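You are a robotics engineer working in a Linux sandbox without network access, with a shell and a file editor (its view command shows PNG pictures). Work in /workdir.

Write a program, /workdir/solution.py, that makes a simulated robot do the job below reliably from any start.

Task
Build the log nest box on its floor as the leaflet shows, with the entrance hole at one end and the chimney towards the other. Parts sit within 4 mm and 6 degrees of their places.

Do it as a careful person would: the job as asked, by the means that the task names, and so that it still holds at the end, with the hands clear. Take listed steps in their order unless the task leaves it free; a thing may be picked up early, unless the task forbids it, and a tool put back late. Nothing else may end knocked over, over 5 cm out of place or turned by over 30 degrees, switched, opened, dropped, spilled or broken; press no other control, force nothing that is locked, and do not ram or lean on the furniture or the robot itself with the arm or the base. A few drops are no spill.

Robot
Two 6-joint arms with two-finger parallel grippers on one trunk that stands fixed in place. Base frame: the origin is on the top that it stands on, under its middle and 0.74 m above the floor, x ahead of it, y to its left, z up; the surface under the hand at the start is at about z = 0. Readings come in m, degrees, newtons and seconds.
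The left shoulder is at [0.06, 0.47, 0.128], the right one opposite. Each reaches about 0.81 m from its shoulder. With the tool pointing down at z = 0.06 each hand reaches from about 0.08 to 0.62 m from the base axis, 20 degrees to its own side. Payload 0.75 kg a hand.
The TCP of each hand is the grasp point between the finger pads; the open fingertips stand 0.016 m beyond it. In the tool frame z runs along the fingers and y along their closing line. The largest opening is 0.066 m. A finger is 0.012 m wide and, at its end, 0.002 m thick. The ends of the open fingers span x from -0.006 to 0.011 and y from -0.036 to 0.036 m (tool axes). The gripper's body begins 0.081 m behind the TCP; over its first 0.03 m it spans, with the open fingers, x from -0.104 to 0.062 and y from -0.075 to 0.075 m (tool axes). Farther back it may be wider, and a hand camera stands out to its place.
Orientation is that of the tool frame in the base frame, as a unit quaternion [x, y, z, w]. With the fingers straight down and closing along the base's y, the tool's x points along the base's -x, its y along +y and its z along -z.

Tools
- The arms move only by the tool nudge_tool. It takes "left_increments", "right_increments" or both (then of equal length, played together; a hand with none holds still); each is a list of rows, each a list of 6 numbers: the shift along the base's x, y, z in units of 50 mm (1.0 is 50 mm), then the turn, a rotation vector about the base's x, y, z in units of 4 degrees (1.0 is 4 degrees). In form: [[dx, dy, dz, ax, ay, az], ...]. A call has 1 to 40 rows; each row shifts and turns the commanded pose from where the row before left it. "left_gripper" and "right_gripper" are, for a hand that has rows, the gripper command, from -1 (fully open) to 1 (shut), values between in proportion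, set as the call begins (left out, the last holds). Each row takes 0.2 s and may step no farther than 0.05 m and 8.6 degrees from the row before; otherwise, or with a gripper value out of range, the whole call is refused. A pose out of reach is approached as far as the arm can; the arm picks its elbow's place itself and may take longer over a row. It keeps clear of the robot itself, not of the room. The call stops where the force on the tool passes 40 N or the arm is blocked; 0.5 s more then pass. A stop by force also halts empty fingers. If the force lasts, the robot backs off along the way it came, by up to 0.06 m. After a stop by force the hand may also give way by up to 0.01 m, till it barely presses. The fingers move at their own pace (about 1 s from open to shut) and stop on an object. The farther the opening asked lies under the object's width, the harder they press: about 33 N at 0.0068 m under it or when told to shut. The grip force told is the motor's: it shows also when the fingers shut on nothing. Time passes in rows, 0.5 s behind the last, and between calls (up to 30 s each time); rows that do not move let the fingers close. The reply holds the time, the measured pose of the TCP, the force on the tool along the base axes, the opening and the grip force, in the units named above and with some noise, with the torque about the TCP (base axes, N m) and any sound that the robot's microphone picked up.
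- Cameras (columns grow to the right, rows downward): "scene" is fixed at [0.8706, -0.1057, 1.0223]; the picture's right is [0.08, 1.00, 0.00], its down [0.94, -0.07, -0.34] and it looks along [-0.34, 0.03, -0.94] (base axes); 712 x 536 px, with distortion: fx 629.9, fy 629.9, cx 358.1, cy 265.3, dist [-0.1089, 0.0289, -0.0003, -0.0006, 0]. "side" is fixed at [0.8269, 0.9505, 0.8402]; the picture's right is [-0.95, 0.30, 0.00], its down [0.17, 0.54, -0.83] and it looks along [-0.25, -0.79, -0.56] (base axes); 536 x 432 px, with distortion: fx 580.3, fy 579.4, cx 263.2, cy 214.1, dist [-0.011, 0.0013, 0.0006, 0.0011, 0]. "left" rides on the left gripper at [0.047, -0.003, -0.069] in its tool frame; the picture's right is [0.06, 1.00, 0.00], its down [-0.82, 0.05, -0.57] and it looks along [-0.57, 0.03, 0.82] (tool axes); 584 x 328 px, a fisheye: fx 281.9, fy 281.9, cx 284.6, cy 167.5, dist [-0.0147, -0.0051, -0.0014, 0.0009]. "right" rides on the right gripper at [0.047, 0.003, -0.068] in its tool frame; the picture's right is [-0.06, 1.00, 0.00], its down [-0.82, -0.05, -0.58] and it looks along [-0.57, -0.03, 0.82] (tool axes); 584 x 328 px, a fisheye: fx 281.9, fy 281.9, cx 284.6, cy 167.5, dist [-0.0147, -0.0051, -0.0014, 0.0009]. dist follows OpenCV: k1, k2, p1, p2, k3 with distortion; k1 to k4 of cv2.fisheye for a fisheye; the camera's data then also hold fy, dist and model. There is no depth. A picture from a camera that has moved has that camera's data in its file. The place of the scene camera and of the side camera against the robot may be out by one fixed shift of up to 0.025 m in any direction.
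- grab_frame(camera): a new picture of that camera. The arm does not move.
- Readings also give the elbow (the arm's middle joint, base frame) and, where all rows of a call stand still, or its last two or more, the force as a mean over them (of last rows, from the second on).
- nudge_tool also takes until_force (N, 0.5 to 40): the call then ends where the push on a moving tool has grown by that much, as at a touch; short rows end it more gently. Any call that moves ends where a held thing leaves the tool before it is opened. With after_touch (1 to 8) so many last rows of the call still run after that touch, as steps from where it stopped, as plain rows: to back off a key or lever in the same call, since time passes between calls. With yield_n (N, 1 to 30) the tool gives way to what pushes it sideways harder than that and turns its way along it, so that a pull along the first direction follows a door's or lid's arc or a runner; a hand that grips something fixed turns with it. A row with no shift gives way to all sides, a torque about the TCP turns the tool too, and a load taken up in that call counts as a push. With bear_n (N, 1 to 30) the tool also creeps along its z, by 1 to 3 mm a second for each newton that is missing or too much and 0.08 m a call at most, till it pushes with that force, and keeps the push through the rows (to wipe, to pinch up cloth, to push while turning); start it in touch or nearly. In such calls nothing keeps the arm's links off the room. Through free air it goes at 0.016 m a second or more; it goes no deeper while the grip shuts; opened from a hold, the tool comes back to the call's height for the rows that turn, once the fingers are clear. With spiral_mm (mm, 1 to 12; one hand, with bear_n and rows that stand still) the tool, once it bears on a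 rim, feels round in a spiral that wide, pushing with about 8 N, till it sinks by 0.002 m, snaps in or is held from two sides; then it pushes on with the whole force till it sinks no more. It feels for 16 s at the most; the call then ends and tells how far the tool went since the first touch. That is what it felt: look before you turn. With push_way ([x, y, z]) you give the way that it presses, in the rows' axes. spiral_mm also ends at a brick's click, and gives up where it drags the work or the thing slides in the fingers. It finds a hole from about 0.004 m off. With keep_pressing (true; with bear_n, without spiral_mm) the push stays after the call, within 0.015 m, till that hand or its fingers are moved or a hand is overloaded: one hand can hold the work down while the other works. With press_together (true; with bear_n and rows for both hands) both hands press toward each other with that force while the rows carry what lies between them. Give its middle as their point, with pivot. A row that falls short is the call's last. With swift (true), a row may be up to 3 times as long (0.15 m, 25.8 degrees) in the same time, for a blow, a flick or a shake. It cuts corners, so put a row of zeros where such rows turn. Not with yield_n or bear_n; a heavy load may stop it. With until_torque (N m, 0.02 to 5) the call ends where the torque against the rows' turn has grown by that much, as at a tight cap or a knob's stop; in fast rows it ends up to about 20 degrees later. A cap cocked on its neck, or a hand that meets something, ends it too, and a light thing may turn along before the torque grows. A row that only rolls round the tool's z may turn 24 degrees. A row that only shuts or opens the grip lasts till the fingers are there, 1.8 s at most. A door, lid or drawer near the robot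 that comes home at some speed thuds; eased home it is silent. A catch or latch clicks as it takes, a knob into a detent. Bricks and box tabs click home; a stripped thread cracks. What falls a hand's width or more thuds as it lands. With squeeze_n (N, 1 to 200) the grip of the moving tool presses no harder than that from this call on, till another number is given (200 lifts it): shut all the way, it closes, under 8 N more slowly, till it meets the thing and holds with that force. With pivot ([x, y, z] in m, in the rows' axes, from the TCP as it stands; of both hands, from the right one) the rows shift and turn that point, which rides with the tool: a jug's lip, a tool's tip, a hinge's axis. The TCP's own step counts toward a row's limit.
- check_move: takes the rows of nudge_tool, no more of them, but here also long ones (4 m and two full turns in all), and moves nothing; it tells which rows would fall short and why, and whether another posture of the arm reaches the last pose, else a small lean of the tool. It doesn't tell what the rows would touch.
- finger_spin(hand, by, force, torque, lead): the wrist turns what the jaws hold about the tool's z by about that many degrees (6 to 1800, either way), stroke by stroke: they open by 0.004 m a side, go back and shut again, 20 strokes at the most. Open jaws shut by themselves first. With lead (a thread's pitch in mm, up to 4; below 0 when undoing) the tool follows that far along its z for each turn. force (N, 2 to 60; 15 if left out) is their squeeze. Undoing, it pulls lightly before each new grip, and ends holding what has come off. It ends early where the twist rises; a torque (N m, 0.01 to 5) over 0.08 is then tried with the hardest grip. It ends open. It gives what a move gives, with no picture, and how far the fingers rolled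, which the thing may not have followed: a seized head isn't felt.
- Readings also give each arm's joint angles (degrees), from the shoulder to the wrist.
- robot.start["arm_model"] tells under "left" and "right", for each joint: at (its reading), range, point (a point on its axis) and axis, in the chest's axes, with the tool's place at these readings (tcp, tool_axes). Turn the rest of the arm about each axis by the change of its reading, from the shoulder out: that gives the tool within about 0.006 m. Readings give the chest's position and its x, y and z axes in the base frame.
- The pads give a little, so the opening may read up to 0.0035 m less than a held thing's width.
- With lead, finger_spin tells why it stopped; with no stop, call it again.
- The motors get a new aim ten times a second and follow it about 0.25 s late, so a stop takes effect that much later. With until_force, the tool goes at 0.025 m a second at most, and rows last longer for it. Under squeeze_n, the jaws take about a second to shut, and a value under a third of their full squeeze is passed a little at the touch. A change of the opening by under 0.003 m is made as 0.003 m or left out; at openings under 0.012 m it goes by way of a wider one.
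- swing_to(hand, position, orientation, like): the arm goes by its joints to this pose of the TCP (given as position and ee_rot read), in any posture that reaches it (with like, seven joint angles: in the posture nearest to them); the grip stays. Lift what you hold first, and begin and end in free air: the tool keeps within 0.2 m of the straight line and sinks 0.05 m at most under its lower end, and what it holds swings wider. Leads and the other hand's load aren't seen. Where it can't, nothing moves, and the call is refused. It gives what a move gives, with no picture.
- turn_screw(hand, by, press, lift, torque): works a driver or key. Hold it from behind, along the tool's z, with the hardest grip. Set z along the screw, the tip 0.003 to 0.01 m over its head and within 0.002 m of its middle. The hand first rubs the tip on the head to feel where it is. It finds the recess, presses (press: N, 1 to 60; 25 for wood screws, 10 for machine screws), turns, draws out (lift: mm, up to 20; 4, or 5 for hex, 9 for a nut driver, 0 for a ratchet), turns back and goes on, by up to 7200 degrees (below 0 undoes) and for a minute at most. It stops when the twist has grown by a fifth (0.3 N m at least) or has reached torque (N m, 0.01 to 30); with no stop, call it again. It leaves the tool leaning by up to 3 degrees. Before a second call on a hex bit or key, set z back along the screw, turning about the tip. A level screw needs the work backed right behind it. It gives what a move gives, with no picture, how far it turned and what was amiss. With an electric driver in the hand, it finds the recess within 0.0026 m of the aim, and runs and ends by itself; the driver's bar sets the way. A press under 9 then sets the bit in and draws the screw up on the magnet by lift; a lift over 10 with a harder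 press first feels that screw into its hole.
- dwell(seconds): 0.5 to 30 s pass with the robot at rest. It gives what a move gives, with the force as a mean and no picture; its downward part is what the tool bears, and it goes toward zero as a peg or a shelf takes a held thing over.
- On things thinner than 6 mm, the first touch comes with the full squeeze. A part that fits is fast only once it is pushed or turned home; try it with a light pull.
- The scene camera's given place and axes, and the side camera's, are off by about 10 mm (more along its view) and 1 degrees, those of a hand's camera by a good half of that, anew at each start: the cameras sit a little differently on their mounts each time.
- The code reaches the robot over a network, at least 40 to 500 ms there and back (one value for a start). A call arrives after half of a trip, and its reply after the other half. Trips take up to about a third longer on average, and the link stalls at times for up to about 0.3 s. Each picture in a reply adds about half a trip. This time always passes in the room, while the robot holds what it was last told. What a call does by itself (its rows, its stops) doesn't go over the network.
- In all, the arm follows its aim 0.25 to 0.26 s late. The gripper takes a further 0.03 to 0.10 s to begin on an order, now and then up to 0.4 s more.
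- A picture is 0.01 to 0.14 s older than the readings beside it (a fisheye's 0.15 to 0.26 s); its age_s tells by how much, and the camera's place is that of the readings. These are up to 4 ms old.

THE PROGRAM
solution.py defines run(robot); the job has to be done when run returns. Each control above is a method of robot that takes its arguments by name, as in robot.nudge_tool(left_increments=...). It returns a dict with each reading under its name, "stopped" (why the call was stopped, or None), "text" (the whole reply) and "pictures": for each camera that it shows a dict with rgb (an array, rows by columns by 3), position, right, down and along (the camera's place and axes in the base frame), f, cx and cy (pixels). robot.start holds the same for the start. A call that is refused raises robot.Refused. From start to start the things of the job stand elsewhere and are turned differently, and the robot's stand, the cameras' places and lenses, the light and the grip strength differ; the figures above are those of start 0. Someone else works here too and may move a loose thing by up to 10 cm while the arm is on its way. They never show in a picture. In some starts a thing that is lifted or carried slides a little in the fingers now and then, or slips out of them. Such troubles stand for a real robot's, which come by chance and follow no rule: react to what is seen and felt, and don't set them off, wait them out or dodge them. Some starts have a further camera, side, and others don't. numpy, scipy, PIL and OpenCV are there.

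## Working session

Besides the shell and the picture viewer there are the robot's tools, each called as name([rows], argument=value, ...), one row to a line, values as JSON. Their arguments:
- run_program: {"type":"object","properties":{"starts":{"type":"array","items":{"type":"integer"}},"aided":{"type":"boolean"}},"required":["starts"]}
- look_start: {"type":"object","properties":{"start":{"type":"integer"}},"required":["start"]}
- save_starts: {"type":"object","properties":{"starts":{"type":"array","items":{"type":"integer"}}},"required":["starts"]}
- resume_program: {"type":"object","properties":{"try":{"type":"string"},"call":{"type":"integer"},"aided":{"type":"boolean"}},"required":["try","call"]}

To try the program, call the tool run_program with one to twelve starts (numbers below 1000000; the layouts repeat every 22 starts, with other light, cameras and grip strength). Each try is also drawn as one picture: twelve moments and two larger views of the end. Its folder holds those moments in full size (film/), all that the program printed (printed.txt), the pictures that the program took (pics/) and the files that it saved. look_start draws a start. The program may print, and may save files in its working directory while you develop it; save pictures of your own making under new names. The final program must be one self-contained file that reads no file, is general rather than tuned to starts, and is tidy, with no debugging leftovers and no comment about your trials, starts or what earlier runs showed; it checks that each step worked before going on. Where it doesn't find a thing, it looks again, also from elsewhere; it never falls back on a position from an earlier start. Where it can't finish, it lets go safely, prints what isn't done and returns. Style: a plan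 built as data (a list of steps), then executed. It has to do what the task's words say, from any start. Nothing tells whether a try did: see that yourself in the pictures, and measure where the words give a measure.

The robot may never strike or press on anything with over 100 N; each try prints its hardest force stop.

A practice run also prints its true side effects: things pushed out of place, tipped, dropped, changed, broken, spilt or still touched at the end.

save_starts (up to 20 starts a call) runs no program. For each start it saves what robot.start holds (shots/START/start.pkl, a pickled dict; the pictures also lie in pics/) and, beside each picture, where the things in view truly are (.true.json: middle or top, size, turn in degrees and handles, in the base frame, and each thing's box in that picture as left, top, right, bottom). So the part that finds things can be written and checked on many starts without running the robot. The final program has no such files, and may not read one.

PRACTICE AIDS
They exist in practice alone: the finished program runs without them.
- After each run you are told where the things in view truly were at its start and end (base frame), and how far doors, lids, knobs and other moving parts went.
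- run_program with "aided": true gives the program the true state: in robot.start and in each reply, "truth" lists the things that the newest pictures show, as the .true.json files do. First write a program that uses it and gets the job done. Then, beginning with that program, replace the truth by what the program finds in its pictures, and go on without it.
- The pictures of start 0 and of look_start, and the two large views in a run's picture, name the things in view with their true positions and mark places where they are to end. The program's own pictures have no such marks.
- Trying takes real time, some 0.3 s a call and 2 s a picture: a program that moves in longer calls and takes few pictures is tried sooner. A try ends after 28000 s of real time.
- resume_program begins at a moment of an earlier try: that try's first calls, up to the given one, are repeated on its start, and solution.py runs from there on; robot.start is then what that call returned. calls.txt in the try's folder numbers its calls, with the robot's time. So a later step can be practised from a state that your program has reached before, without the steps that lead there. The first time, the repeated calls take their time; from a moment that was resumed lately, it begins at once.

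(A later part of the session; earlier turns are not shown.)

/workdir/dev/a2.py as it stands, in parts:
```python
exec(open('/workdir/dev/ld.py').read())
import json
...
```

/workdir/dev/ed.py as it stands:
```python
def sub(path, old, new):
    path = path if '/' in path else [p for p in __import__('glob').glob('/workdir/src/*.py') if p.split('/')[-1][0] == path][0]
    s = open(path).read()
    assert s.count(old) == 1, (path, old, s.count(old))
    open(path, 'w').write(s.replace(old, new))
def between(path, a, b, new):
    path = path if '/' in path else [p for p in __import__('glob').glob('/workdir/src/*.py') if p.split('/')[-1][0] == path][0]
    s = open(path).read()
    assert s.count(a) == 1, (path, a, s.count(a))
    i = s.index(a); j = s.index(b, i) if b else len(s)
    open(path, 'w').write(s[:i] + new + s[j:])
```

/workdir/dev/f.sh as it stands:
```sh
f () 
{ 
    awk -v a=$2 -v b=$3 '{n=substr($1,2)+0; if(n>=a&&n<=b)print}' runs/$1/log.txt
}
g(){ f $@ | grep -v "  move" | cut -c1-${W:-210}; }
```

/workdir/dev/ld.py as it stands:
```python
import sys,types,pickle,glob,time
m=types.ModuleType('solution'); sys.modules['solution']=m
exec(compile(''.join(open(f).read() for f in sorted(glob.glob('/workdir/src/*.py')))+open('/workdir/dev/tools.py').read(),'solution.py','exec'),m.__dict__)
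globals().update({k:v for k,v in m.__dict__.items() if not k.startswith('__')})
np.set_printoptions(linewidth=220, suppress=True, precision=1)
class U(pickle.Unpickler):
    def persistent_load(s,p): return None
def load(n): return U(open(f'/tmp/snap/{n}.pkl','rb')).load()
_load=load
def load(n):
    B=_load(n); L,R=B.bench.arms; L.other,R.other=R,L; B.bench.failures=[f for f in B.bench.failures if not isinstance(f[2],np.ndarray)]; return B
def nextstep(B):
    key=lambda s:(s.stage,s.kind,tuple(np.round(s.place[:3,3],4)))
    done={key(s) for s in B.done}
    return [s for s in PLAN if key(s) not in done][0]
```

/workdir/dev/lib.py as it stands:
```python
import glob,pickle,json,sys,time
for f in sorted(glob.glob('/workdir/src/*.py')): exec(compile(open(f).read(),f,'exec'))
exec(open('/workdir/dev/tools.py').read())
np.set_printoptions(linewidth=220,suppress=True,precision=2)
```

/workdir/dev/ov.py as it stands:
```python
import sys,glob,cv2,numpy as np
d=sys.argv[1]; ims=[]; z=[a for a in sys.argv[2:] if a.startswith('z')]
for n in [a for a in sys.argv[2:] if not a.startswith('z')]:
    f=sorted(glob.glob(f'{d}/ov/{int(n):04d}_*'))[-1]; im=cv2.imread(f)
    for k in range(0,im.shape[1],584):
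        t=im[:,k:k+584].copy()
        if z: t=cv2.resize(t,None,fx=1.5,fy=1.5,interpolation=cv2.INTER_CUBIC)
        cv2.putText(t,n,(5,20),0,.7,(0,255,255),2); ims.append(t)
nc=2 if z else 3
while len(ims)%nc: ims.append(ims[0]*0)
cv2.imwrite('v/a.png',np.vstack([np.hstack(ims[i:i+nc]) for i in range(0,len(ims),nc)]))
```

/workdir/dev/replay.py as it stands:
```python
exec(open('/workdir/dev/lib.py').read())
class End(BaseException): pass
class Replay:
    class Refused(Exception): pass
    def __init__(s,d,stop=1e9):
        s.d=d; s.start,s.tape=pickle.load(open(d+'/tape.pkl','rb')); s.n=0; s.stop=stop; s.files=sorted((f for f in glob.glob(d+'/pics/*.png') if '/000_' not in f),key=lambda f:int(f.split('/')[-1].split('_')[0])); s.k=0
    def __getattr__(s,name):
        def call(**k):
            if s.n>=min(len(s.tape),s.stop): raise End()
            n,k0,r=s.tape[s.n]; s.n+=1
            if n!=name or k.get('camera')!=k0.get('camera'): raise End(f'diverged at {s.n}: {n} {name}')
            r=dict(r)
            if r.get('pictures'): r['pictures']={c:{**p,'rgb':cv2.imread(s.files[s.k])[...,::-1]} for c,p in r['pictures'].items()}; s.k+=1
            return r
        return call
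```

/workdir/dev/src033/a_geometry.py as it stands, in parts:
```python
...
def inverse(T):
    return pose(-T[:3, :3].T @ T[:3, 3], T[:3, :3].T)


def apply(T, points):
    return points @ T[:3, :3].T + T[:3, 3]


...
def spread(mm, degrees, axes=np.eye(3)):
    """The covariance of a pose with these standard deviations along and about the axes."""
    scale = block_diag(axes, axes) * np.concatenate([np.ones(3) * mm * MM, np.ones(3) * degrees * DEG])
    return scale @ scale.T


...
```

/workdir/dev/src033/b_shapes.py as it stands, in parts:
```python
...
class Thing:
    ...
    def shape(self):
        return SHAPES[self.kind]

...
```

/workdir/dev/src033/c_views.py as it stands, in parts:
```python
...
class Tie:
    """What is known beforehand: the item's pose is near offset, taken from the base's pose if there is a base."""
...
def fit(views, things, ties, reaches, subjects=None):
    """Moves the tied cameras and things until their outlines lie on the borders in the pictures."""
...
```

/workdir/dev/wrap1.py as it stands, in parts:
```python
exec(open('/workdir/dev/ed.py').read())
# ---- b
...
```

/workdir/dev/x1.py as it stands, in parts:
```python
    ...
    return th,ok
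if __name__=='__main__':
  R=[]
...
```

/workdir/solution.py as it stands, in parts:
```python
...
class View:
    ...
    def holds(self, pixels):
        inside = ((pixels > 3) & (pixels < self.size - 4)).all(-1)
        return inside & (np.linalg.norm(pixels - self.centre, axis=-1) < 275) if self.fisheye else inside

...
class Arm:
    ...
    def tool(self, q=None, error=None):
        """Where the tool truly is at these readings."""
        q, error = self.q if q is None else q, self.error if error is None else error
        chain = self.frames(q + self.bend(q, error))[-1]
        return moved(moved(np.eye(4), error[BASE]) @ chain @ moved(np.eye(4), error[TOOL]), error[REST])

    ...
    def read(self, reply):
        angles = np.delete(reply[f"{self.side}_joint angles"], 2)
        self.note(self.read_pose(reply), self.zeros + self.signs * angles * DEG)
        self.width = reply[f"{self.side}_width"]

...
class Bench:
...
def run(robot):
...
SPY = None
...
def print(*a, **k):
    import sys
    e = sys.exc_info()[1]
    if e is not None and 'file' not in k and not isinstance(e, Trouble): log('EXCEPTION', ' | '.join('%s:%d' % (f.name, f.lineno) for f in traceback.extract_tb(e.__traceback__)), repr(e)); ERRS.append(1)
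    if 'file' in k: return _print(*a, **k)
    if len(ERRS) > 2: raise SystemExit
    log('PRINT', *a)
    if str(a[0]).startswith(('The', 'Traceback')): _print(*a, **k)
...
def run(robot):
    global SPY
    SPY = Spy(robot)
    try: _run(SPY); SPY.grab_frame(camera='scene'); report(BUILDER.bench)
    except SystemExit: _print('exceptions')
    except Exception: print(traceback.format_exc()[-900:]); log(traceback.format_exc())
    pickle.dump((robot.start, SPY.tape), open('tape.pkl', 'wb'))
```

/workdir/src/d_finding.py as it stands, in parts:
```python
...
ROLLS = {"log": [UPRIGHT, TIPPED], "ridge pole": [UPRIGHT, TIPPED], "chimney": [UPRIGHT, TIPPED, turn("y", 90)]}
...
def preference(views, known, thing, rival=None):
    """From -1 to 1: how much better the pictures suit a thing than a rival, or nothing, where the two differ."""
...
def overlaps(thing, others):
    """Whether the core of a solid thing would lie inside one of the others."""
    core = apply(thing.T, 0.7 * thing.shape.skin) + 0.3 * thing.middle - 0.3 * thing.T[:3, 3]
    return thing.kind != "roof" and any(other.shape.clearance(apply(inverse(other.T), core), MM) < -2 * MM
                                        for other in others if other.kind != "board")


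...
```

```bash
cd /workdir; export OMP_NUM_THREADS=1; cat > dev/holds.py <<'E'
# holds.py RUNDIR [stop] : replay and pickle looks at held bars -> /tmp/hold/RUN_n.pkl
exec(open('/workdir/dev/replay.py').read())
import os, shutil, types, copy
d=os.path.abspath(sys.argv[1]); name=os.path.basename(d); stop=int(sys.argv[2]) if len(sys.argv)>2 else 1e9
w='/tmp/rp_'+name; shutil.rmtree(w,ignore_errors=True); os.makedirs(w); os.makedirs('/tmp/hold',exist_ok=True); os.chdir(w)
m=types.ModuleType('solution'); sys.modules['solution']=m
exec(compile(open(d+'/solution.py').read(),'solution.py','exec'),m.__dict__)
c0=m.Bench.take_in; K=[0]; last=[None]
def c(self,views,support,before):
    c0(self,views,support,before)
    for arm,view in views.items():
        t=arm.load
        if t and t.kind in('log','ridge pole'):
            first=last[0] is not t; last[0]=t
            if first or t.kind!='log' or support[t].share<.85:
                vs=[copy.copy(v) for v in [view]+[v for v in views.values() if v is not view]]
                for v in vs: v.maps={}
                K[0]+=1; pickle.dump((self.things,t,vs,arm.tool(),arm.width,support[t].share,first),open(f'/tmp/hold/{name}_{m.SPY.n:04d}.pkl','wb'))
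m.Bench.take_in=c
try: m.run(Replay(d,stop))
except End as e: print('end',e)
print(name,K)
E
(for a in "036_start200 1060" "036_start201" "020_start117 200" "021_start136 200" "029_start160" "035_start187"; do timeout 1500 python3 dev/holds.py runs/$a; done > /tmp/h1.txt 2>&1 &) ; (for a in "036_start204" "023_start147 300" "036_start209" "030_start158" "035_start184"; do timeout 1500 python3 dev/holds.py runs/$a; done > /tmp/h2.txt 2>&1 &) ; . dev/f.sh; W=200 g 036_start204 36 140 | grep -v "> park"
```

```text
[36 119s] evidence entrance gable {'gable': 0.93, 'roof': 2.63} 
[36 119s] look  l 388/434 d[ 0.1  0.  -0.5  0.   0.1  0. ] load 124/142 g[-0.5 -0.7 -0.3  1.1 -0.3  0.3] floor 104/113 0.5s
[36 119s] > set_in left log 
[36 119s] > watch left  
[38 130s] STOPPED stopped in row 27 (left hand): the held thing left the tool; the commanded pose is now the measured one time: 130.4
[38 130s] TROUBLE the left arm was stopped: stopped in row 27 (left hand): the held thing left the tool; the commanded pose is now the measured one
[38 130s] PRINT Stage 2: the left arm was stopped: stopped in row 27 (left hand): the held thing left the tool; the commanded pose is now the measured one.
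[38 130s] > recover
[38 130s] > lose log
[39 132s]   opening l 25.0 -> 25.0
[42 142s] glance scene MISSING log
[42 142s] > hunt
[44 147s] glance scene NEW log [501.4 -74.   44.6]
[44 147s] > peer 
[46 155s] look  r 574/653 d[ 0.2  0.2 -0.7  0.1  0.2 -0.1] floor 94/106 MOVED log [-2.5  0.3 -6.   0.   3.7  0.3] 0.2s
[46 155s] examine log False [0. 0. 0. 0. 0. 0.] at [498.9 -73.7  38.6] zz [ 0.1 10.   0.2]
[46 155s] > lose log
[47 155s] glance side MISSING log
[47 155s] > peer  
[49 161s] look  r 559/638 d[ 0.   0.5  0.1  0.1 -0.1 -0. ] floor 136/167 0.2s
[49 161s] > peer 
[51 167s] look  r 583/655 d[-0.1  0.2 -0.2  0.   0.1  0. ] floor 97/109 0.3s
[51 167s] examine log False [0. 0. 0. 0. 0. 0.] at [499.3 -74.6  42.7] zz [-0.2 -0.9 10. ]
[51 167s] > lose log
[51 167s] > peer  
[53 174s] look  r 569/629 d[ 0.2 -0.3  0.3 -0.1  0.1 -0.1] floor 31/41 0.2s
[53 174s] > peer 
[55 184s] look  r 599/670 d[ 0.1  0.4 -0.3 -0.   0.1  0. ] floor 99/111 0.3s
[55 184s] examine log False [0. 0. 0. 0. 0. 0.] at [499.1 -74.4  40.7] zz [ 0.  10.  -0.5]
[55 184s] > lose log
[55 184s] > peer  
[57 189s] evidence entrance gable {'gable': 0.97, 'roof': 2.63} 
[57 189s] look  l 401/424 d[-0.  -0.3 -0.3 -0.1  0.1  0. ] floor 0/0 0.1s
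[57 189s] > peer  
[59 196s] look  r 235/264 d[-0.2 -0.4  0.1 -0.1  0.1 -0.1] floor 0/0 0.1s
[59 196s] > peer  
[61 201s] look  l 32/33 d[ 0.1  0.2 -0.1  0.1 -0.   0. ] floor 0/0 0.1s
[61 201s] > peer  
[63 208s] evidence plain gable {'gable': 1.14, 'roof': 2.63} 
[63 208s] look  r 421/488 d[-0.2  1.3 -0.6 -0.  -0.1 -0.1] floor 144/159 MOVED leaflet [ 0.  -4.8 -0.  -0.  -0.  -0. ] 0.2s
[63 208s] > peer 
[65 213s] look  r 575/649 d[ 0.2 -0.3  0.6 -0.1  0.1  0.1] floor 87/97 MOVED leaflet [-0.2  3.1 -0.  -0.  -0.  -0.1] MOVED log [ 0.9  4.2 -7.3 -0.8 10.2 -1.7] 0.3s
[65 213s] examine log False [0. 0. 0. 0. 0. 0.] at [499.2 -73.4  38.6] zz [-0.2  1.1  9.9]
[65 213s] > lose log
[65 213s] > peer  
[67 218s] evidence plain gable {'gable': 1.72, 'roof': 2.63} 
[67 218s] look  r 319/377 d[ 0.4  0.1  0.3 -0.1  0.  -0.1] floor 0/0 0.2s
[67 218s] > peer 
[69 222s] look  r 408/490 d[-0.5 -1.  -0.1  0.2 -0.   0.2] floor 48/61 POOR log 7/58 w0.15 0.3s
[70 222s] glance scene RELOCATED log [502.  -74.3  43.9]
[70 222s] examine log False [0. 0. 0. 0. 0. 0.] at [502.  -74.3  43.9] zz [-0.2 -9.8  1.9]
[70 222s] > lose log
[70 222s] > peer  
[72 230s] evidence entrance gable {'gable': 1.77, 'roof': 2.63} 
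[72 230s] look  l 247/283 d[-0.2 -0.2  0.1 -0.1  0.1  0. ] floor 7/10 0.3s
[72 230s] > peer  
[74 238s] look  r 54/58 d[ 0.  -0.1  0.  -0.   0.   0. ] floor 0/0 0.1s
[74 238s] > peer  
[76 243s] look  l 0/0 d[0. 0. 0. 0. 0. 0.] floor 0/0 0.1s
[76 243s] > peer  
[78 251s] look  r 524/568 d[-0.1 -0.2 -1.   0.1  0.1 -0.1] floor 46/58 0.2s
[78 251s] > peer 
[80 258s] look  r 585/661 d[ 0.2  0.1  0.5  0.   0.  -0. ] floor 98/112 0.3s
[80 258s] examine log False [0. 0. 0. 0. 0. 0.] at [499.6 -74.5  42.3] zz [ 0.2  0.4 10. ]
[80 258s] > lose log
[80 258s] > peer  
[82 267s] look  r 521/532 d[ 0.2 -0.3  0.  -0.1 -0.  -0.1] floor 0/0 0.2s
[82 267s] > peer  
[84 273s] evidence entrance gable {'gable': 1.81, 'roof': 2.63} 
[84 273s] look  l 328/376 d[ 0.1 -1.2 -1.3 -0.   0.1 -0. ] floor 25/34 0.2s
[84 273s] > peer  
[86 278s] look  r 233/245 d[-0.3  0.3 -0.3 -0.   0.  -0. ] floor 0/0 0.1s
[86 278s] > peer  
[88 283s] look  l 172/194 d[-0.4 -0.1 -0.  -0.  -0.   0. ] floor 0/0 0.1s
[88 283s] === STEP 2 log [-56.   0.  30.]
[88 283s] > take right log  
[90 289s] evidence entrance gable {'gable': 1.83, 'roof': 2.63} 
[90 289s] look  r 368/463 d[ 0.8  1.  -0.2  0.1 -0.1 -0.1] floor 62/102 0.2s
[92 291s] look  r 488/559 d[-0.1  0.2  0.3  0.  -0.   0. ] floor 44/75 0.2s
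[95 296s]   opening r 0.0 -> 20.8
[97 298s] look  r 346/456 d[ 0.1 -0.1 -0.1  0.  -0.1 -0. ] load 132/158 g[-1.9  0.2  0.3 -0.4 -0.2  0.2] floor 58/103 0.2s
[97 298s] > set_in right log 
[97 298s] > watch right  
[102 309s] evidence entrance gable {'gable': 1.88, 'roof': 2.63} 
[102 309s] look  +S r 461/524 d[ 0.4  0.1  0.2 -0.1  0.   0.1] load 179/267 g[ 0.3  0.  -0.5 -0.6 -0.   0.5] l 478/739 d[ 0.4 -0.9  0.3  0.   0.1  0. ] floor 263/361 1.1s
[109 316s] evidence entrance gable {'gable': 1.93, 'roof': 2.63} 
[109 316s] look  +S r 401/489 d[ 0.1  0.4 -0.3 -0.   0.   0.1] load 164/217 g[ 0.1 -0.   0.6 -0.3  1.3  0.2] l 438/642 d[-0.1  0.   0.1  0.  -0.   0.1] floor 251/355 1.0s
[114 327s] LOWER log [-3.3  3.5 24.8 -3.3  2.1 23.1] -> [-2.5  2.4 18.8 -2.5  1.7 16.7]
[117 327s] evidence entrance gable {'gable': 2.02, 'roof': 2.63} 
[117 327s] look  +S r 357/495 d[ 0.3  0.5 -0.5 -0.  -0.   0. ] load 135/234 g[-1.9 -0.2 -5.1  0.4 -0.6  0. ] l 438/626 d[ 0.1 -0.1  0.1 -0.   0.   0. ] floor 254/363 1.0s
[117 327s] misfit log [-0.4  3.1 21.9] dz 3.3
[117 327s] misfit log [-0.4  3.1 21.9] dz 3.3
[134 349s] RUB log 17 None sank -0.1
[134 349s] misfit log [-3.9  2.3 22. ] dz 13.7
[134 349s] misfit log [-3.9  2.3 22. ] dz 13.7
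[138 351s] evidence entrance gable {'gable': 2.08, 'roof': 2.63} 
[138 351s] look  +S r 229/491 d[ 0.6  1.7 -0.5  0.1 -0.1 -0. ] load 35/211 g[0. 0. 0. 0. 0. 0.] l 400/592 d[ 0.1 -0.3 -0.2 -0.   0.   0. ] floor 241/385 MOVED floor [-6.9  0.2 -0.  -0.  -0.  -0.5] POO
[138 351s] TROUBLE the log is no longer held as it was
[138 351s] PRINT Stage 2: the log is no longer held as it was.
[138 351s] > recover
```

```bash
cd /workdir; python3 dev/ov.py runs/036_start204 46 51 55 65 102 117 z
```

```text
(no output)
```

View /workdir/v/a.png

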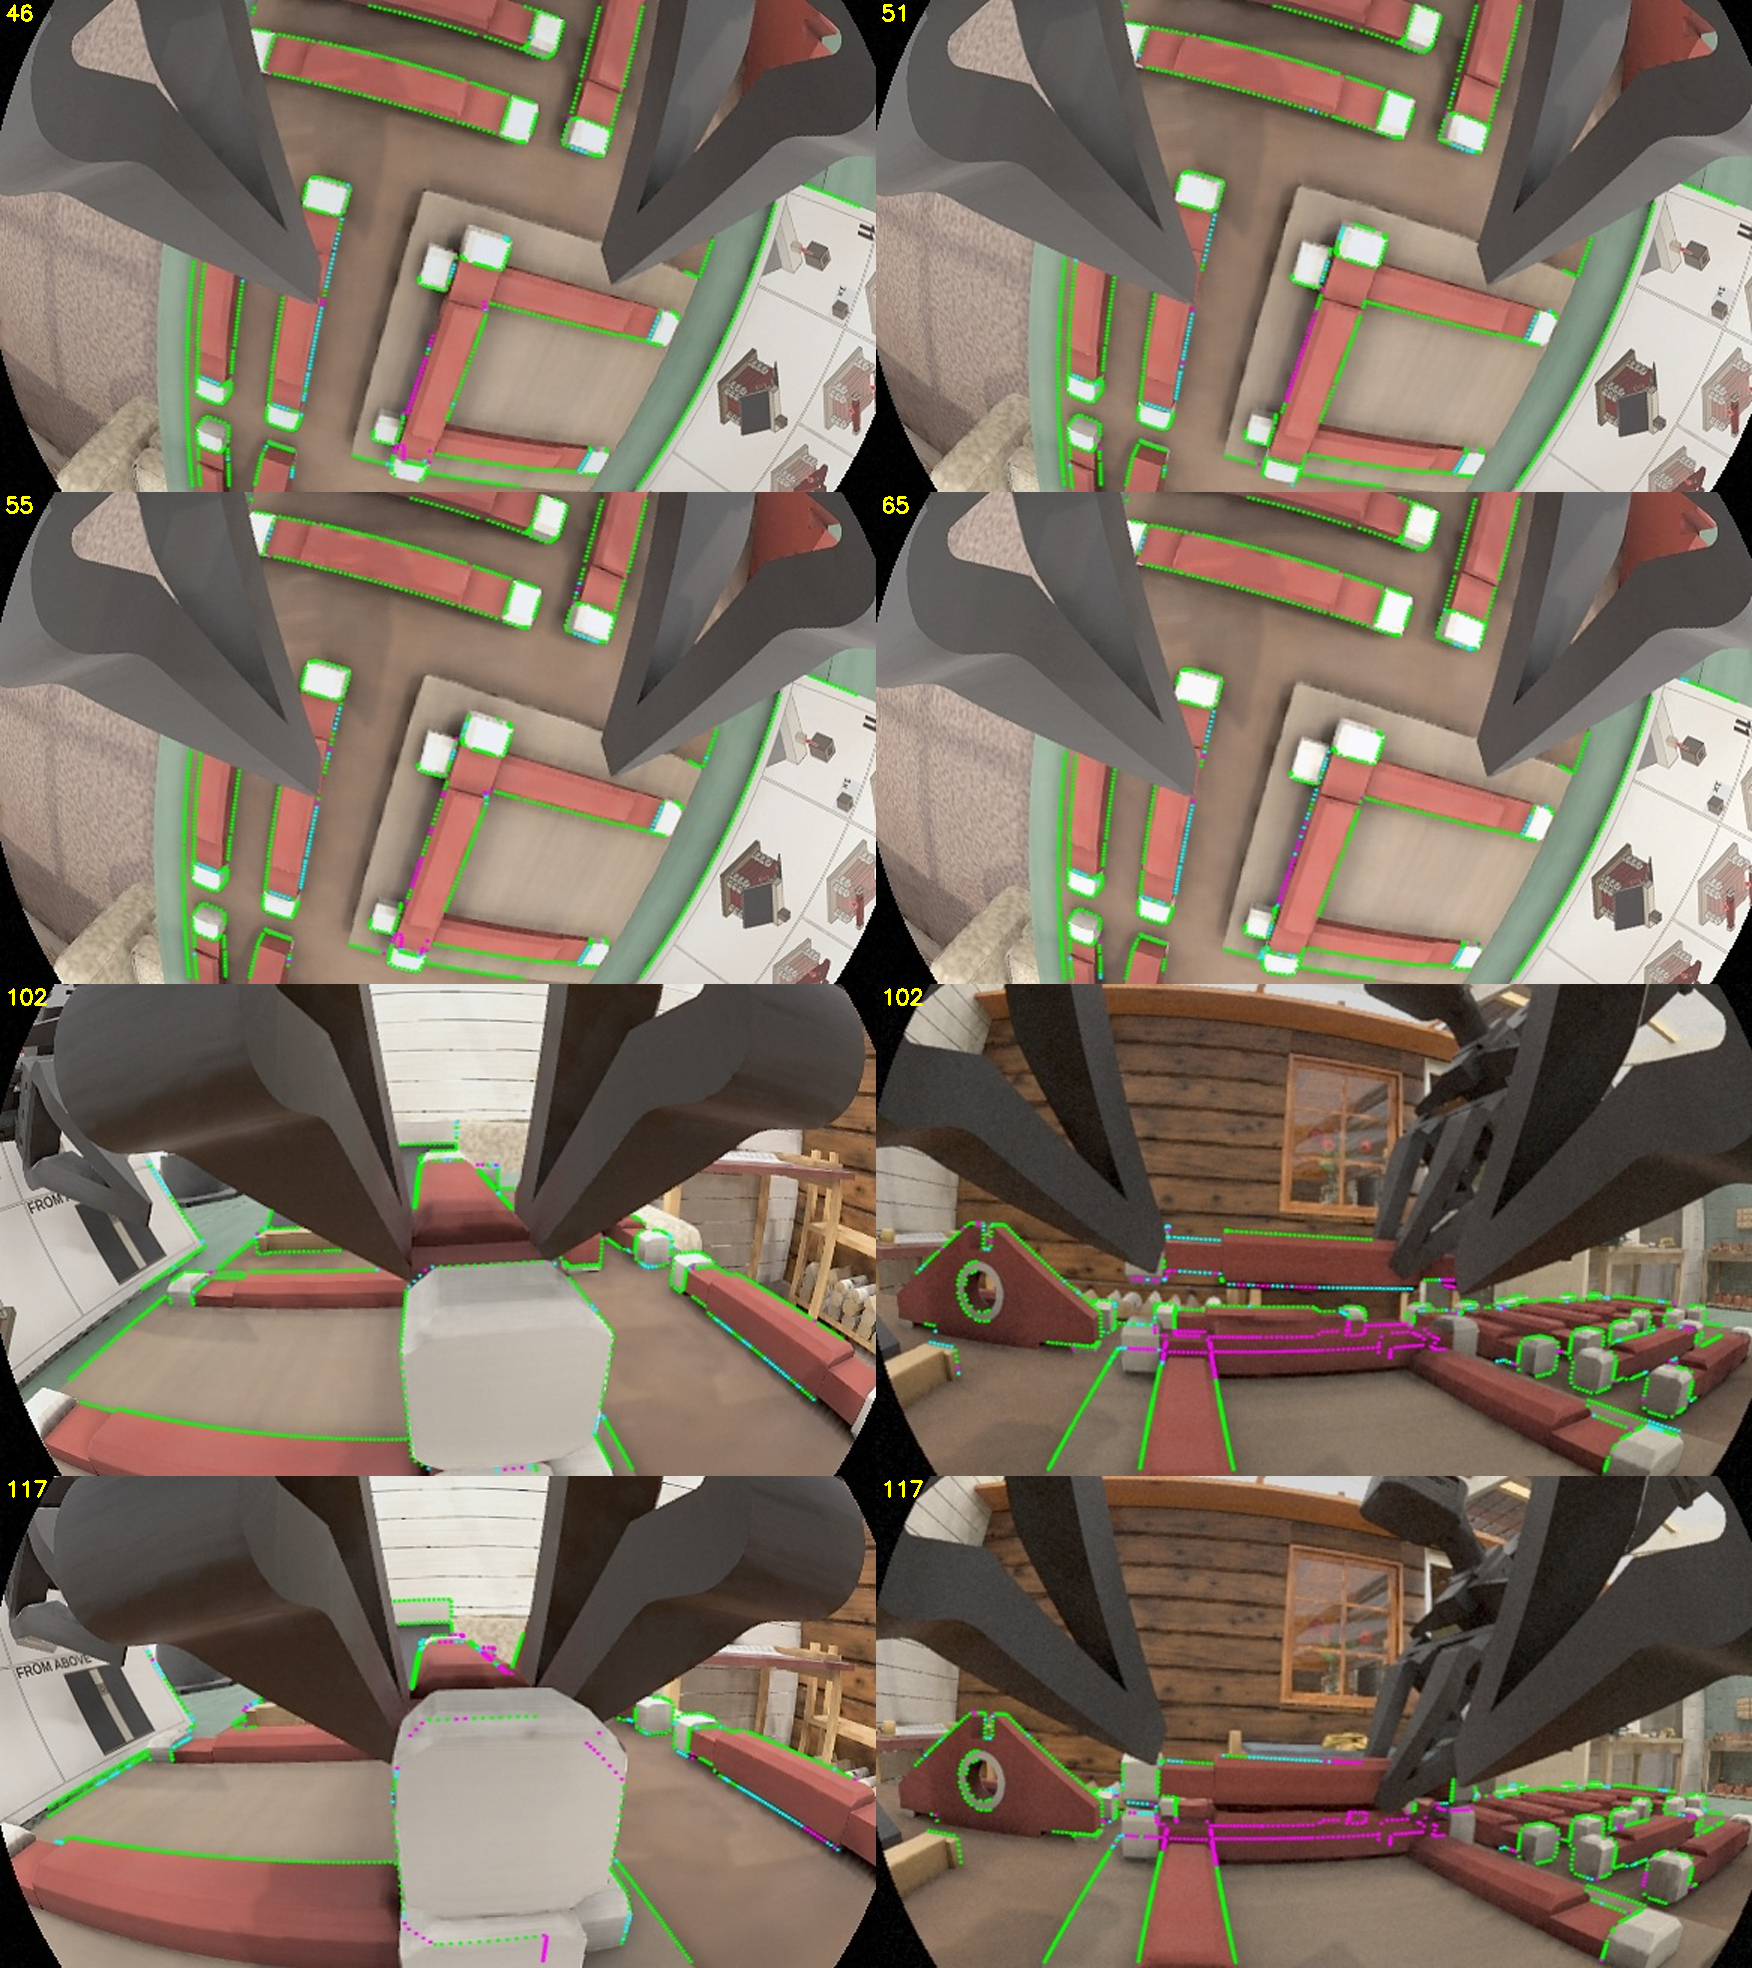

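```bash
cd /workdir; . dev/f.sh; W=190 g 036_start204 211 276 | grep -v -E "> park|evidence|opening|> peer"; echo ...;  W=190 g 036_start204 372 392 | grep -v -E "> park|evidence|opening|> peer"; echo ...; W=190 g 036_start204 632 647 | grep -v -E "> park|evidence|opening|> peer"
```

```text
[211 553s] look  r 222/231 d[ 0.1 -0.1 -0.   0.  -0.   0. ] floor 0/0 0.1s
[211 553s] examine log True [ 1.   0.6  0.1 76.8 46.9 -0.2] at [ 457.6 -638.1   11.6] zz [ -0. -10.   0.]
[211 553s] === STEP 2 log [-56.   0.  30.]
[211 553s] > take right log  
[213 557s] look  r 285/307 d[-0.5  0.2  0.3 -0.  -0.   0. ] floor 50/51 0.2s
[215 559s] look  r 264/343 d[ 0.1 -0.2 -0.1 -0.   0.  -0.1] floor 31/33 0.3s
[216 559s] glance scene
[216 559s] TROUBLE the log is not where it was
[216 559s] PRINT Stage 2: the log is not where it was.
[216 559s] > recover
[220 573s] glance scene RELOCATED log [ 454.3 -632.1   11.6]
[222 582s] look  r 216/228 d[-0.1 -0.1 -0.2  0.  -0.   0. ] floor 0/0 MOVED log [ 2.8 -6.1 -0.   0.   0.  -2.4] 0.1s
[222 582s] examine log True [ -0.5  -0.5  -0.1 -76.8 -46.9   0.1] at [ 456.6 -638.6   11.5] zz [ 0.  0. 10.]
[222 582s] === STEP 2 log [-56.   0.  30.]
[222 582s] > take right log  
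[224 590s] look  r 276/397 d[-0.2  0.2 -0.   0.  -0.1  0.2] floor 33/35 POOR log 26/134 w0.20 0.4s
[225 590s] glance scene
[225 590s] > lose log
[225 590s] TROUBLE the log is not where it was
[225 590s] PRINT Stage 2: the log is not where it was.
[225 590s] > recover
[227 598s] glance scene RELOCATED log [ 580.4 -195.8   23.5] NEW log [ 454.3 -631.8   11.6]
[229 608s] look  r 566/627 d[ 0.4  0.4 -0.3 -0.1  0.1  0.1] floor 52/59 0.2s
[229 608s] examine log True [-0.  0.  0.  0. -0. -0.] at [ 581.5 -194.7   23.5] zz [-0. -0. 10.]
[231 616s] look  r 211/225 d[-0.2 -0.2 -0.1 -0.   0.  -0. ] floor 0/0 MOVED log [ 2.4 -6.5 -0.   0.   0.  -2.3] 0.1s
[231 616s] examine log True [ -0.6  -0.6  -0.1 -76.8 -47.    0.1] at [ 456.2 -638.8   11.5] zz [ 0. -0. 10.]
[231 616s] === STEP 2 log [-56.   0.  30.]
[231 616s] > take right log  
[233 620s] look  r 277/341 d[-0.1  0.   0.2 -0.  -0.  -0. ] floor 49/51 0.2s
[235 622s] look  r 262/338 d[-0.2 -0.3  0.1 -0.1  0.  -0. ] floor 28/33 0.2s
[239 627s] look  r 296/317 d[ 0.1 -0.1  0.   0.1  0.1  0. ] load 122/140 g[ 0.5  1.3 -3.2  3.2  1.   0. ] floor 49/51 0.2s
[239 627s] > set_in right log 
[239 627s] > watch right  
[244 637s] look  +S r 390/414 d[-0.1 -0.2 -0.   0.1  0.   0. ] load 162/190 g[ 2.1 -0.2  0.8  2.9 -1.3 -0.7] l 455/518 d[-0.2 -0.1 -0.2  0.1  0.  -0. ] floor 280/301 0.9s
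[249 641s] look  +S r 335/365 d[ 0.1 -0.1 -0.1 -0.  -0.  -0. ] load 146/178 g[ 0.6 -0.3 -0.1  2.6  0.1 -0.4] l 439/519 d[ 0.  0.  0. -0.  0.  0.] floor 265/295 0.9s
[254 645s] look  +S r 328/347 d[-0.3 -0.1  0.  -0.   0.1 -0. ] load 167/185 g[-0.1 -0.2 -0.2  2.3  0.  -0.4] l 442/520 d[ 0.1  0.1 -0.1  0.   0.   0. ] floor 253/284 0.9s
[258 647s] look  +S r 328/347 d[ 0.5  0.4  1.6  0.2 -0.2 -0.1] load 148/177 g[-0.8 -0.1  0.2  0.9  0.7 -0.1] l 433/512 d[ 0.1 -0.1 -0.   0.   0.  -0. ] floor 256/282 0.9s
[262 650s] look  +S r 332/354 d[-0.7 -0.5 -1.3 -0.1  0.1 -0. ] load 160/185 g[ 0.6 -0.1 -0.5  1.4 -0.4 -0.3] l 437/522 d[ 0.2  0.2  0.2  0.  -0.   0. ] floor 262/296 0.9s
[262 650s] TROUBLE the right arm cannot reach that far
[262 650s] PRINT Stage 2: the right arm cannot reach that far.
[262 650s] > recover
[266 659s] look  +S r 407/423 d[ 0.1 -0.1 -0.1 -0.1  0.1 -0.1] load 141/146 g[ 1.3 -0.  -0.5  0.4 -0.3 -0.1] floor 95/100 0.4s
[267 659s] glance scene
[267 659s] === STEP 2 log [-56.   0.  30.]
[267 659s] > put_down right
[269 669s] look  r 396/430 d[ 0.   0.5 -0.2 -0.1 -0.   0. ] load 128/136 g[ 0.7 -0.  -0.3  0.7 -0.1 -0.1] floor 0/0 0.3s
[272 674s] LOWER log [ 0.8  0.3 13.9  0.8 -0.5 11.4] -> [ 0.1  0.9  1.8  0.1  0.6 -0.7]
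[272 674s] > let_go right
[275 678s] look  r 420/451 d[ 0.5 -0.2 -0.2  0.   0.   0.1] floor 0/0 0.3s
[275 678s] === END False cpu 2
[276 678s] glance scene
[276 678s] === STEP 2 log [-56.   0.  30.]
[276 678s] > take right log  
...
[372 777s] look  +S r 186/195 d[ 0.1  0.   0.3 -0.  -0.  -0. ] load 145/155 g[ 0.1 -0.  -0.1  0.1  0.3 -0. ] l 440/492 d[-0. -0. -0. -0.  0.  0.] floor 208/226 0.8s
[372 777s] > let_go right
[377 781s] look  +S r 325/340 d[-0.9 -0.2 -0.8 -0.1  0.4  0.2] l 437/499 d[ 0.   0.  -0.   0.  -0.1  0. ] floor 319/352 0.8s
[377 781s] misfit log [1.1 0.4 1.4] dz 1.2
[377 781s] === END True cpu 19
[378 781s] glance scene RELOCATED log [ 585.4 -266.3   46.7]
[380 793s] look  r 627/685 d[-0.3  0.3  0.7  0.1  0.1 -0.1] floor 0/0 MOVED board [ 0.3 -5.  -0.  -0.   0.   0.3] MOVED log [-0.4  4.6  0.  -0.   0.   0.4] MOVED log [ 2.9 -5.7  0.  -0.  -0.
[380 793s] examine log True [-0.  0.  0. -0. -0.  0.] at [ 579.  -472.7   23.5] zz [ 0. -0. 10.]
[382 800s] look  r 662/759 d[ 0.2 -0.1  0.4  0.1  0.   0.2] floor 7/8 POOR log 21/83 w0.24 0.3s
[383 800s] glance scene RELOCATED log [ 583.7 -273.9   23.6]
[383 800s] examine log False [0. 0. 0. 0. 0. 0.] at [ 585.4 -266.3   46.7] zz [-0.2  4.2  9.1]
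[383 800s] > lose log
[383 800s] > hunt
[386 817s] glance scene NEW log [ 453.4 -632.6   11.6]
[388 824s] look  r 660/730 d[ 0.1 -0.   0.7  0.2 -0.   0.1] floor 5/5 0.2s
[388 824s] examine log True [ -0.    0.1  -0.1 -89.5  -9.2  -0. ] at [ 582.3 -273.6   23.5] zz [-0. -0. 10.]
[390 833s] look  r 277/307 d[ 0.2  0.2  0.5 -0.   0.  -0. ] floor 0/0 MOVED log [ 3.9 -5.3 -0.   0.   0.  -2.7] 0.1s
[390 833s] examine log True [ -1.   -0.8  -0.1 -76.9 -46.8   0.2] at [ 456.3 -638.8   11.5] zz [-0.  0. 10.]
[390 833s] misfit log [-1.1 -0.4  1.4] dz -1.2
[390 833s] === STEP 2 log [56. -0. 30.]
[390 833s] > take right log  
[392 836s] look  r 558/609 d[-0.2  0.3 -0.3 -0.  -0.1  0.1] floor 76/77 0.2s
...
[632 1193s] look  +S r 285/294 d[-0.2 -0.  -0.1 -0.  -0.  -0. ] load 131/149 g[ 0.2  0.2 -0.8  0.5  0.4  0.2] l 321/371 d[ 0.1 -0.  -0.  -0.   0.   0. ] floor 51/60 2.0s
[632 1193s] > let_go right
[637 1199s] look  +S r 357/371 d[0.2 0.2 0.4 0.  0.2 0.1] l 369/413 d[-0.2 -0.   0.  -0.  -0.  -0. ] floor 54/64 1.8s
[637 1199s] === END True cpu 18
[638 1199s] glance scene RELOCATED log [ 215.7 -106.2  107.5]
[640 1212s] look  r 275/360 d[ 0.  -0.1 -0.   0.1 -0.   0.1] floor 34/35 MOVED leaflet [ 0.2  3.  -0.  -0.   0.   0. ] POOR log 22/83 w0.29 0.5s
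[641 1212s] glance scene RELOCATED log [ 453.9 -632.2   11.6]
[641 1212s] examine log False [0. 0. 0. 0. 0. 0.] at [ 453.9 -632.2   11.6] zz [  0. -10.   0.]
[641 1212s] > lose log
[641 1212s] > hunt
[644 1226s] glance scene NEW log [ 453.9 -632.2   11.6]
[646 1234s] look  r 227/237 d[-0.   0.1  0.1  0.1 -0.   0. ] floor 0/0 MOVED log [ 3.9 -5.5 -0.   0.   0.  -2.4] 0.1s
[646 1234s] examine log True [ -0.5  -0.5  -0.1 -76.8 -46.9   0.1] at [ 457.2 -638.2   11.5] zz [ 0. -0. 10.]
[646 1234s] === STEP 6 log [-56.   0.  78.]
[646 1234s] > take right log  
```

```bash
cd /workdir; export OMP_NUM_THREADS=1; python3 - <<'E'
exec(open('/workdir/dev/ed.py').read())
sub('d', '''    core = apply(thing.T, 0.7 * thing.shape.skin) + 0.3 * thing.middle - 0.3 * thing.T[:3, 3]
''', '''    core = (apply(thing.T, thing.shape.skin) + thing.middle) / 2
''')
E
sleep 420; cat /tmp/h1.txt /tmp/h2.txt; ls /tmp/hold | sed 's/_[0-9]*.pkl//' | uniq -c
```

```text
distrust all, call 89
duplicate, call 439
end 
036_start200 [76]
distrust all, call 426
duplicate, call 711
The nest box is built. No part is seen more than 2.0 mm beside its place.
036_start204 [39]
end diverged at 5: grab_frame nudge_tool
023_start147 [0]
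     76 036_start200
     27 036_start201
     39 036_start204
```

```bash
cd /workdir; export OMP_NUM_THREADS=1; cat > dev/a3.py <<'E'
exec(open('/workdir/dev/ld.py').read())
def judge(things,t,vs,tool):
    known=[x for x in things if x is not t]; out=[]
    cands=[replace(t,T=t.T@r) for r in ROLLS[t.kind]]
    sh=[fit(vs,known+[c],[Tie(c,c.T,spread(2,4))],(5,3,2),[c])[c] for c in cands]
    return [s.share for s in sh],[s.expected for s in sh],preference(vs,known,cands[1],cands[0]),cands
if __name__=='__main__':
  for f in sorted(glob.glob('/tmp/hold/'+sys.argv[1]+'*.pkl')):
    things,t,vs,tool,width,share,first=pickle.load(open(f,'rb'))
    t0=time.process_time(); s,n,p,_=judge(things,t,vs[:1],tool); dt=time.process_time()-t0
    side=abs((inverse(t.T)@tool)[2,1])>.6
    print(f.split('/')[-1][:-4],t.kind[:5],'F'*first+' '*(not first),'side' if side else '    ','share %.2f'%share,'as %.2f rolled %.2f'%tuple(s),n,'pref %5.2f'%p,'E %5.2f'%(2*(s[1]-s[0])+p),'%.2fs'%dt)
E
timeout 550 python3 dev/a3.py 036_start200 > /tmp/a3_200.txt; awk 'NR<=28 || NR%4==0' /tmp/a3_200.txt;  timeout 300 python3 dev/a3.py 036_start204
```

```text
036_start200_0034 log F      share 0.84 as 0.82 rolled 0.48 [88, 127] pref -0.70 E -1.38 0.10s
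036_start200_0070 log F      share 0.78 as 0.78 rolled 0.77 [166, 179] pref -0.21 E -0.23 0.10s
036_start200_0075 log        share 0.79 as 0.72 rolled 0.72 [171, 183] pref -0.20 E -0.20 0.14s
036_start200_0083 log        share 0.84 as 0.83 rolled 0.74 [128, 143] pref -0.18 E -0.37 0.14s
036_start200_0110 log F      share 0.95 as 0.98 rolled 0.70 [146, 171] pref -0.50 E -1.06 0.07s
036_start200_0152 log F side share 0.85 as 0.82 rolled 0.88 [166, 155] pref -0.02 E  0.10 0.08s
036_start200_0155 log   side share 0.82 as 0.70 rolled 0.66 [129, 115] pref  0.00 E -0.09 0.08s
036_start200_0159 log   side share 0.82 as 0.71 rolled 0.60 [126, 119] pref  0.00 E -0.21 0.09s
036_start200_0163 log   side share 0.85 as 0.78 rolled 0.77 [118, 97] pref  0.05 E  0.02 0.10s
036_start200_0199 log F      share 0.98 as 0.98 rolled 0.73 [139, 164] pref -0.58 E -1.08 0.09s
036_start200_0228 log F      share 0.95 as 0.95 rolled 0.64 [130, 169] pref -0.60 E -1.23 0.09s
036_start200_0245 log        share 0.84 as 0.86 rolled 0.57 [129, 155] pref -0.44 E -1.02 0.14s
036_start200_0249 log        share 0.85 as 0.85 rolled 0.60 [126, 150] pref -0.45 E -0.95 0.11s
036_start200_0283 log F      share 0.99 as 0.98 rolled 0.64 [150, 190] pref -0.51 E -1.19 0.08s
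036_start200_0316 log F      share 0.95 as 0.95 rolled 0.61 [149, 176] pref -0.61 E -1.29 0.08s
036_start200_0347 log F      share 0.99 as 0.97 rolled 0.60 [151, 202] pref -0.52 E -1.25 0.09s
036_start200_0392 log F      share 0.89 as 0.88 rolled 0.77 [159, 182] pref -0.37 E -0.58 0.09s
036_start200_0472 log F      share 0.71 as 0.74 rolled 0.70 [196, 198] pref  0.29 E  0.22 0.10s
036_start200_0477 log        share 0.68 as 0.71 rolled 0.70 [142, 155] pref  0.20 E  0.18 0.15s
036_start200_0481 log        share 0.70 as 0.73 rolled 0.68 [110, 121] pref  0.06 E -0.04 0.15s
036_start200_0485 log        share 0.66 as 0.65 rolled 0.69 [102, 115] pref  0.15 E  0.22 0.16s
036_start200_0506 log        share 0.67 as 0.75 rolled 0.71 [101, 106] pref  0.20 E  0.13 0.16s
036_start200_0511 log        share 0.66 as 0.73 rolled 0.68 [110, 116] pref  0.19 E  0.08 0.15s
036_start200_0515 log        share 0.66 as 0.71 rolled 0.75 [93, 101] pref  0.26 E  0.34 0.16s
036_start200_0536 log        share 0.66 as 0.74 rolled 0.75 [97, 103] pref  0.15 E  0.18 0.16s
036_start200_0540 log        share 0.64 as 0.80 rolled 0.72 [86, 81] pref -0.02 E -0.16 0.16s
036_start200_0561 log        share 0.74 as 0.78 rolled 0.76 [104, 95] pref  0.18 E  0.14 0.16s
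036_start200_0566 log        share 0.66 as 0.77 rolled 0.77 [97, 99] pref  0.15 E  0.16 0.17s
036_start200_0602 log        share 0.67 as 0.64 rolled 0.69 [124, 129] pref  0.28 E  0.37 0.15s
036_start200_0636 log        share 0.73 as 0.56 rolled 0.79 [106, 82] pref  0.06 E  0.50 0.15s
036_start200_0686 log        share 0.73 as 0.71 rolled 0.81 [83, 71] pref  0.14 E  0.35 0.15s
036_start200_0718 log        share 0.65 as 0.65 rolled 0.66 [162, 216] pref  0.44 E  0.46 0.09s
036_start200_0776 log        share 0.72 as 0.71 rolled 0.76 [127, 154] pref  0.36 E  0.46 0.12s
036_start200_0827 log        share 0.72 as 0.73 rolled 0.75 [118, 148] pref  0.37 E  0.41 0.11s
036_start200_0860 log        share 0.70 as 0.74 rolled 0.83 [118, 147] pref  0.35 E  0.52 0.11s
036_start200_0896 log        share 0.66 as 0.67 rolled 0.79 [111, 148] pref  0.36 E  0.60 0.11s
036_start200_0930 log        share 0.76 as 0.70 rolled 0.81 [115, 143] pref  0.31 E  0.54 0.11s
036_start200_0980 log        share 0.72 as 0.70 rolled 0.71 [122, 153] pref  0.39 E  0.40 0.11s
036_start200_1024 log        share 0.73 as 0.72 rolled 0.65 [150, 182] pref  0.42 E  0.27 0.07s
036_start200_1059 log        share 0.71 as 0.67 rolled 0.84 [123, 139] pref  0.40 E  0.73 0.10s
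036_start204_0036 log F      share 0.86 as 0.87 rolled 0.85 [141, 133] pref -0.08 E -0.11 0.11s
036_start204_0097 log F      share 0.82 as 0.83 rolled 0.75 [159, 157] pref -0.34 E -0.48 0.10s
036_start204_0102 log        share 0.67 as 0.88 rolled 0.91 [159, 157] pref -0.23 E -0.17 0.12s
036_start204_0109 log        share 0.75 as 0.83 rolled 0.81 [137, 134] pref -0.01 E -0.06 0.12s
036_start204_0117 log        share 0.57 as 0.63 rolled 0.65 [159, 156] pref  0.37 E  0.41 0.12s
036_start204_0138 log        share 0.16 as 0.17 rolled 0.20 [146, 169] pref  0.32 E  0.39 0.13s
036_start204_0142 log        share 0.13 as 0.11 rolled 0.08 [173, 181] pref  0.02 E -0.03 0.11s
036_start204_0144 log        share 0.10 as 0.10 rolled 0.05 [180, 180] pref -0.21 E -0.31 0.09s
036_start204_0167 log F      share 0.95 as 0.95 rolled 0.58 [149, 171] pref -0.56 E -1.30 0.08s
036_start204_0239 log F      share 0.86 as 0.88 rolled 0.63 [143, 178] pref -0.48 E -0.99 0.08s
036_start204_0244 log        share 0.84 as 0.94 rolled 0.69 [153, 181] pref -0.45 E -0.96 0.11s
036_start204_0249 log        share 0.81 as 0.94 rolled 0.78 [143, 155] pref -0.42 E -0.74 0.13s
036_start204_0258 log        share 0.83 as 0.92 rolled 0.75 [143, 167] pref -0.38 E -0.73 0.12s
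036_start204_0284 log F      share 0.93 as 0.95 rolled 0.59 [111, 139] pref -0.59 E -1.30 0.07s
036_start204_0401 log F      share 0.96 as 0.97 rolled 0.65 [148, 181] pref -0.50 E -1.14 0.08s
036_start204_0450 log F      share 0.95 as 0.95 rolled 0.68 [141, 163] pref -0.60 E -1.14 0.08s
036_start204_0479 log F      share 0.99 as 0.99 rolled 0.70 [150, 169] pref -0.58 E -1.15 0.07s
036_start204_0512 log F      share 0.72 as 0.72 rolled 0.71 [139, 152] pref -0.13 E -0.14 0.09s
036_start204_0517 log        share 0.77 as 0.65 rolled 0.76 [137, 146] pref  0.08 E  0.31 0.11s
036_start204_0522 log        share 0.71 as 0.81 rolled 0.87 [89, 99] pref  0.28 E  0.40 0.11s
036_start204_0526 log        share 0.69 as 0.82 rolled 0.91 [72, 80] pref  0.18 E  0.36 0.13s
036_start204_0549 log F      share 0.95 as 0.95 rolled 0.66 [145, 170] pref -0.53 E -1.11 0.07s
036_start204_0578 log F      share 0.97 as 0.97 rolled 0.67 [153, 178] pref -0.56 E -1.16 0.08s
036_start204_0607 log F      share 0.98 as 0.98 rolled 0.69 [146, 175] pref -0.54 E -1.12 0.08s
036_start204_0654 log F      share 0.98 as 0.97 rolled 0.74 [148, 163] pref -0.65 E -1.11 0.08s
036_start204_0689 log F      share 0.97 as 0.97 rolled 0.65 [150, 191] pref -0.57 E -1.21 0.07s
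036_start204_0732 log F      share 0.97 as 0.96 rolled 0.59 [152, 137] pref -0.47 E -1.21 0.08s
036_start204_0763 log F      share 0.97 as 0.97 rolled 0.72 [145, 163] pref -0.52 E -1.01 0.07s
036_start204_0768 log        share 0.83 as 0.90 rolled 0.65 [125, 142] pref -0.68 E -1.17 0.10s
036_start204_0860 ridge F      share 0.61 as 0.61 rolled 0.58 [115, 140] pref -0.22 E -0.28 0.07s
036_start204_0863 ridge        share 0.71 as 0.75 rolled 0.42 [116, 121] pref -0.14 E -0.80 0.07s
036_start204_0867 ridge        share 0.84 as 0.73 rolled 0.59 [116, 77] pref -0.14 E -0.41 0.07s
036_start204_0871 ridge        share 0.80 as 0.64 rolled 0.47 [116, 92] pref -0.12 E -0.48 0.07s
036_start204_0878 ridge        share 0.96 as 0.96 rolled 0.90 [134, 125] pref -0.34 E -0.46 0.07s
036_start204_0884 ridge        share 0.82 as 0.94 rolled 0.83 [139, 123] pref -0.36 E -0.57 0.10s
036_start204_0888 ridge        share 0.83 as 0.97 rolled 0.82 [132, 129] pref -0.38 E -0.69 0.09s
036_start204_0893 ridge        share 0.69 as 0.93 rolled 0.80 [132, 131] pref -0.35 E -0.61 0.09s
036_start204_0897 ridge        share 0.75 as 0.98 rolled 0.85 [125, 121] pref -0.42 E -0.68 0.10s
036_start204_0901 ridge        share 0.74 as 0.96 rolled 0.85 [125, 120] pref -0.37 E -0.59 0.10s
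```

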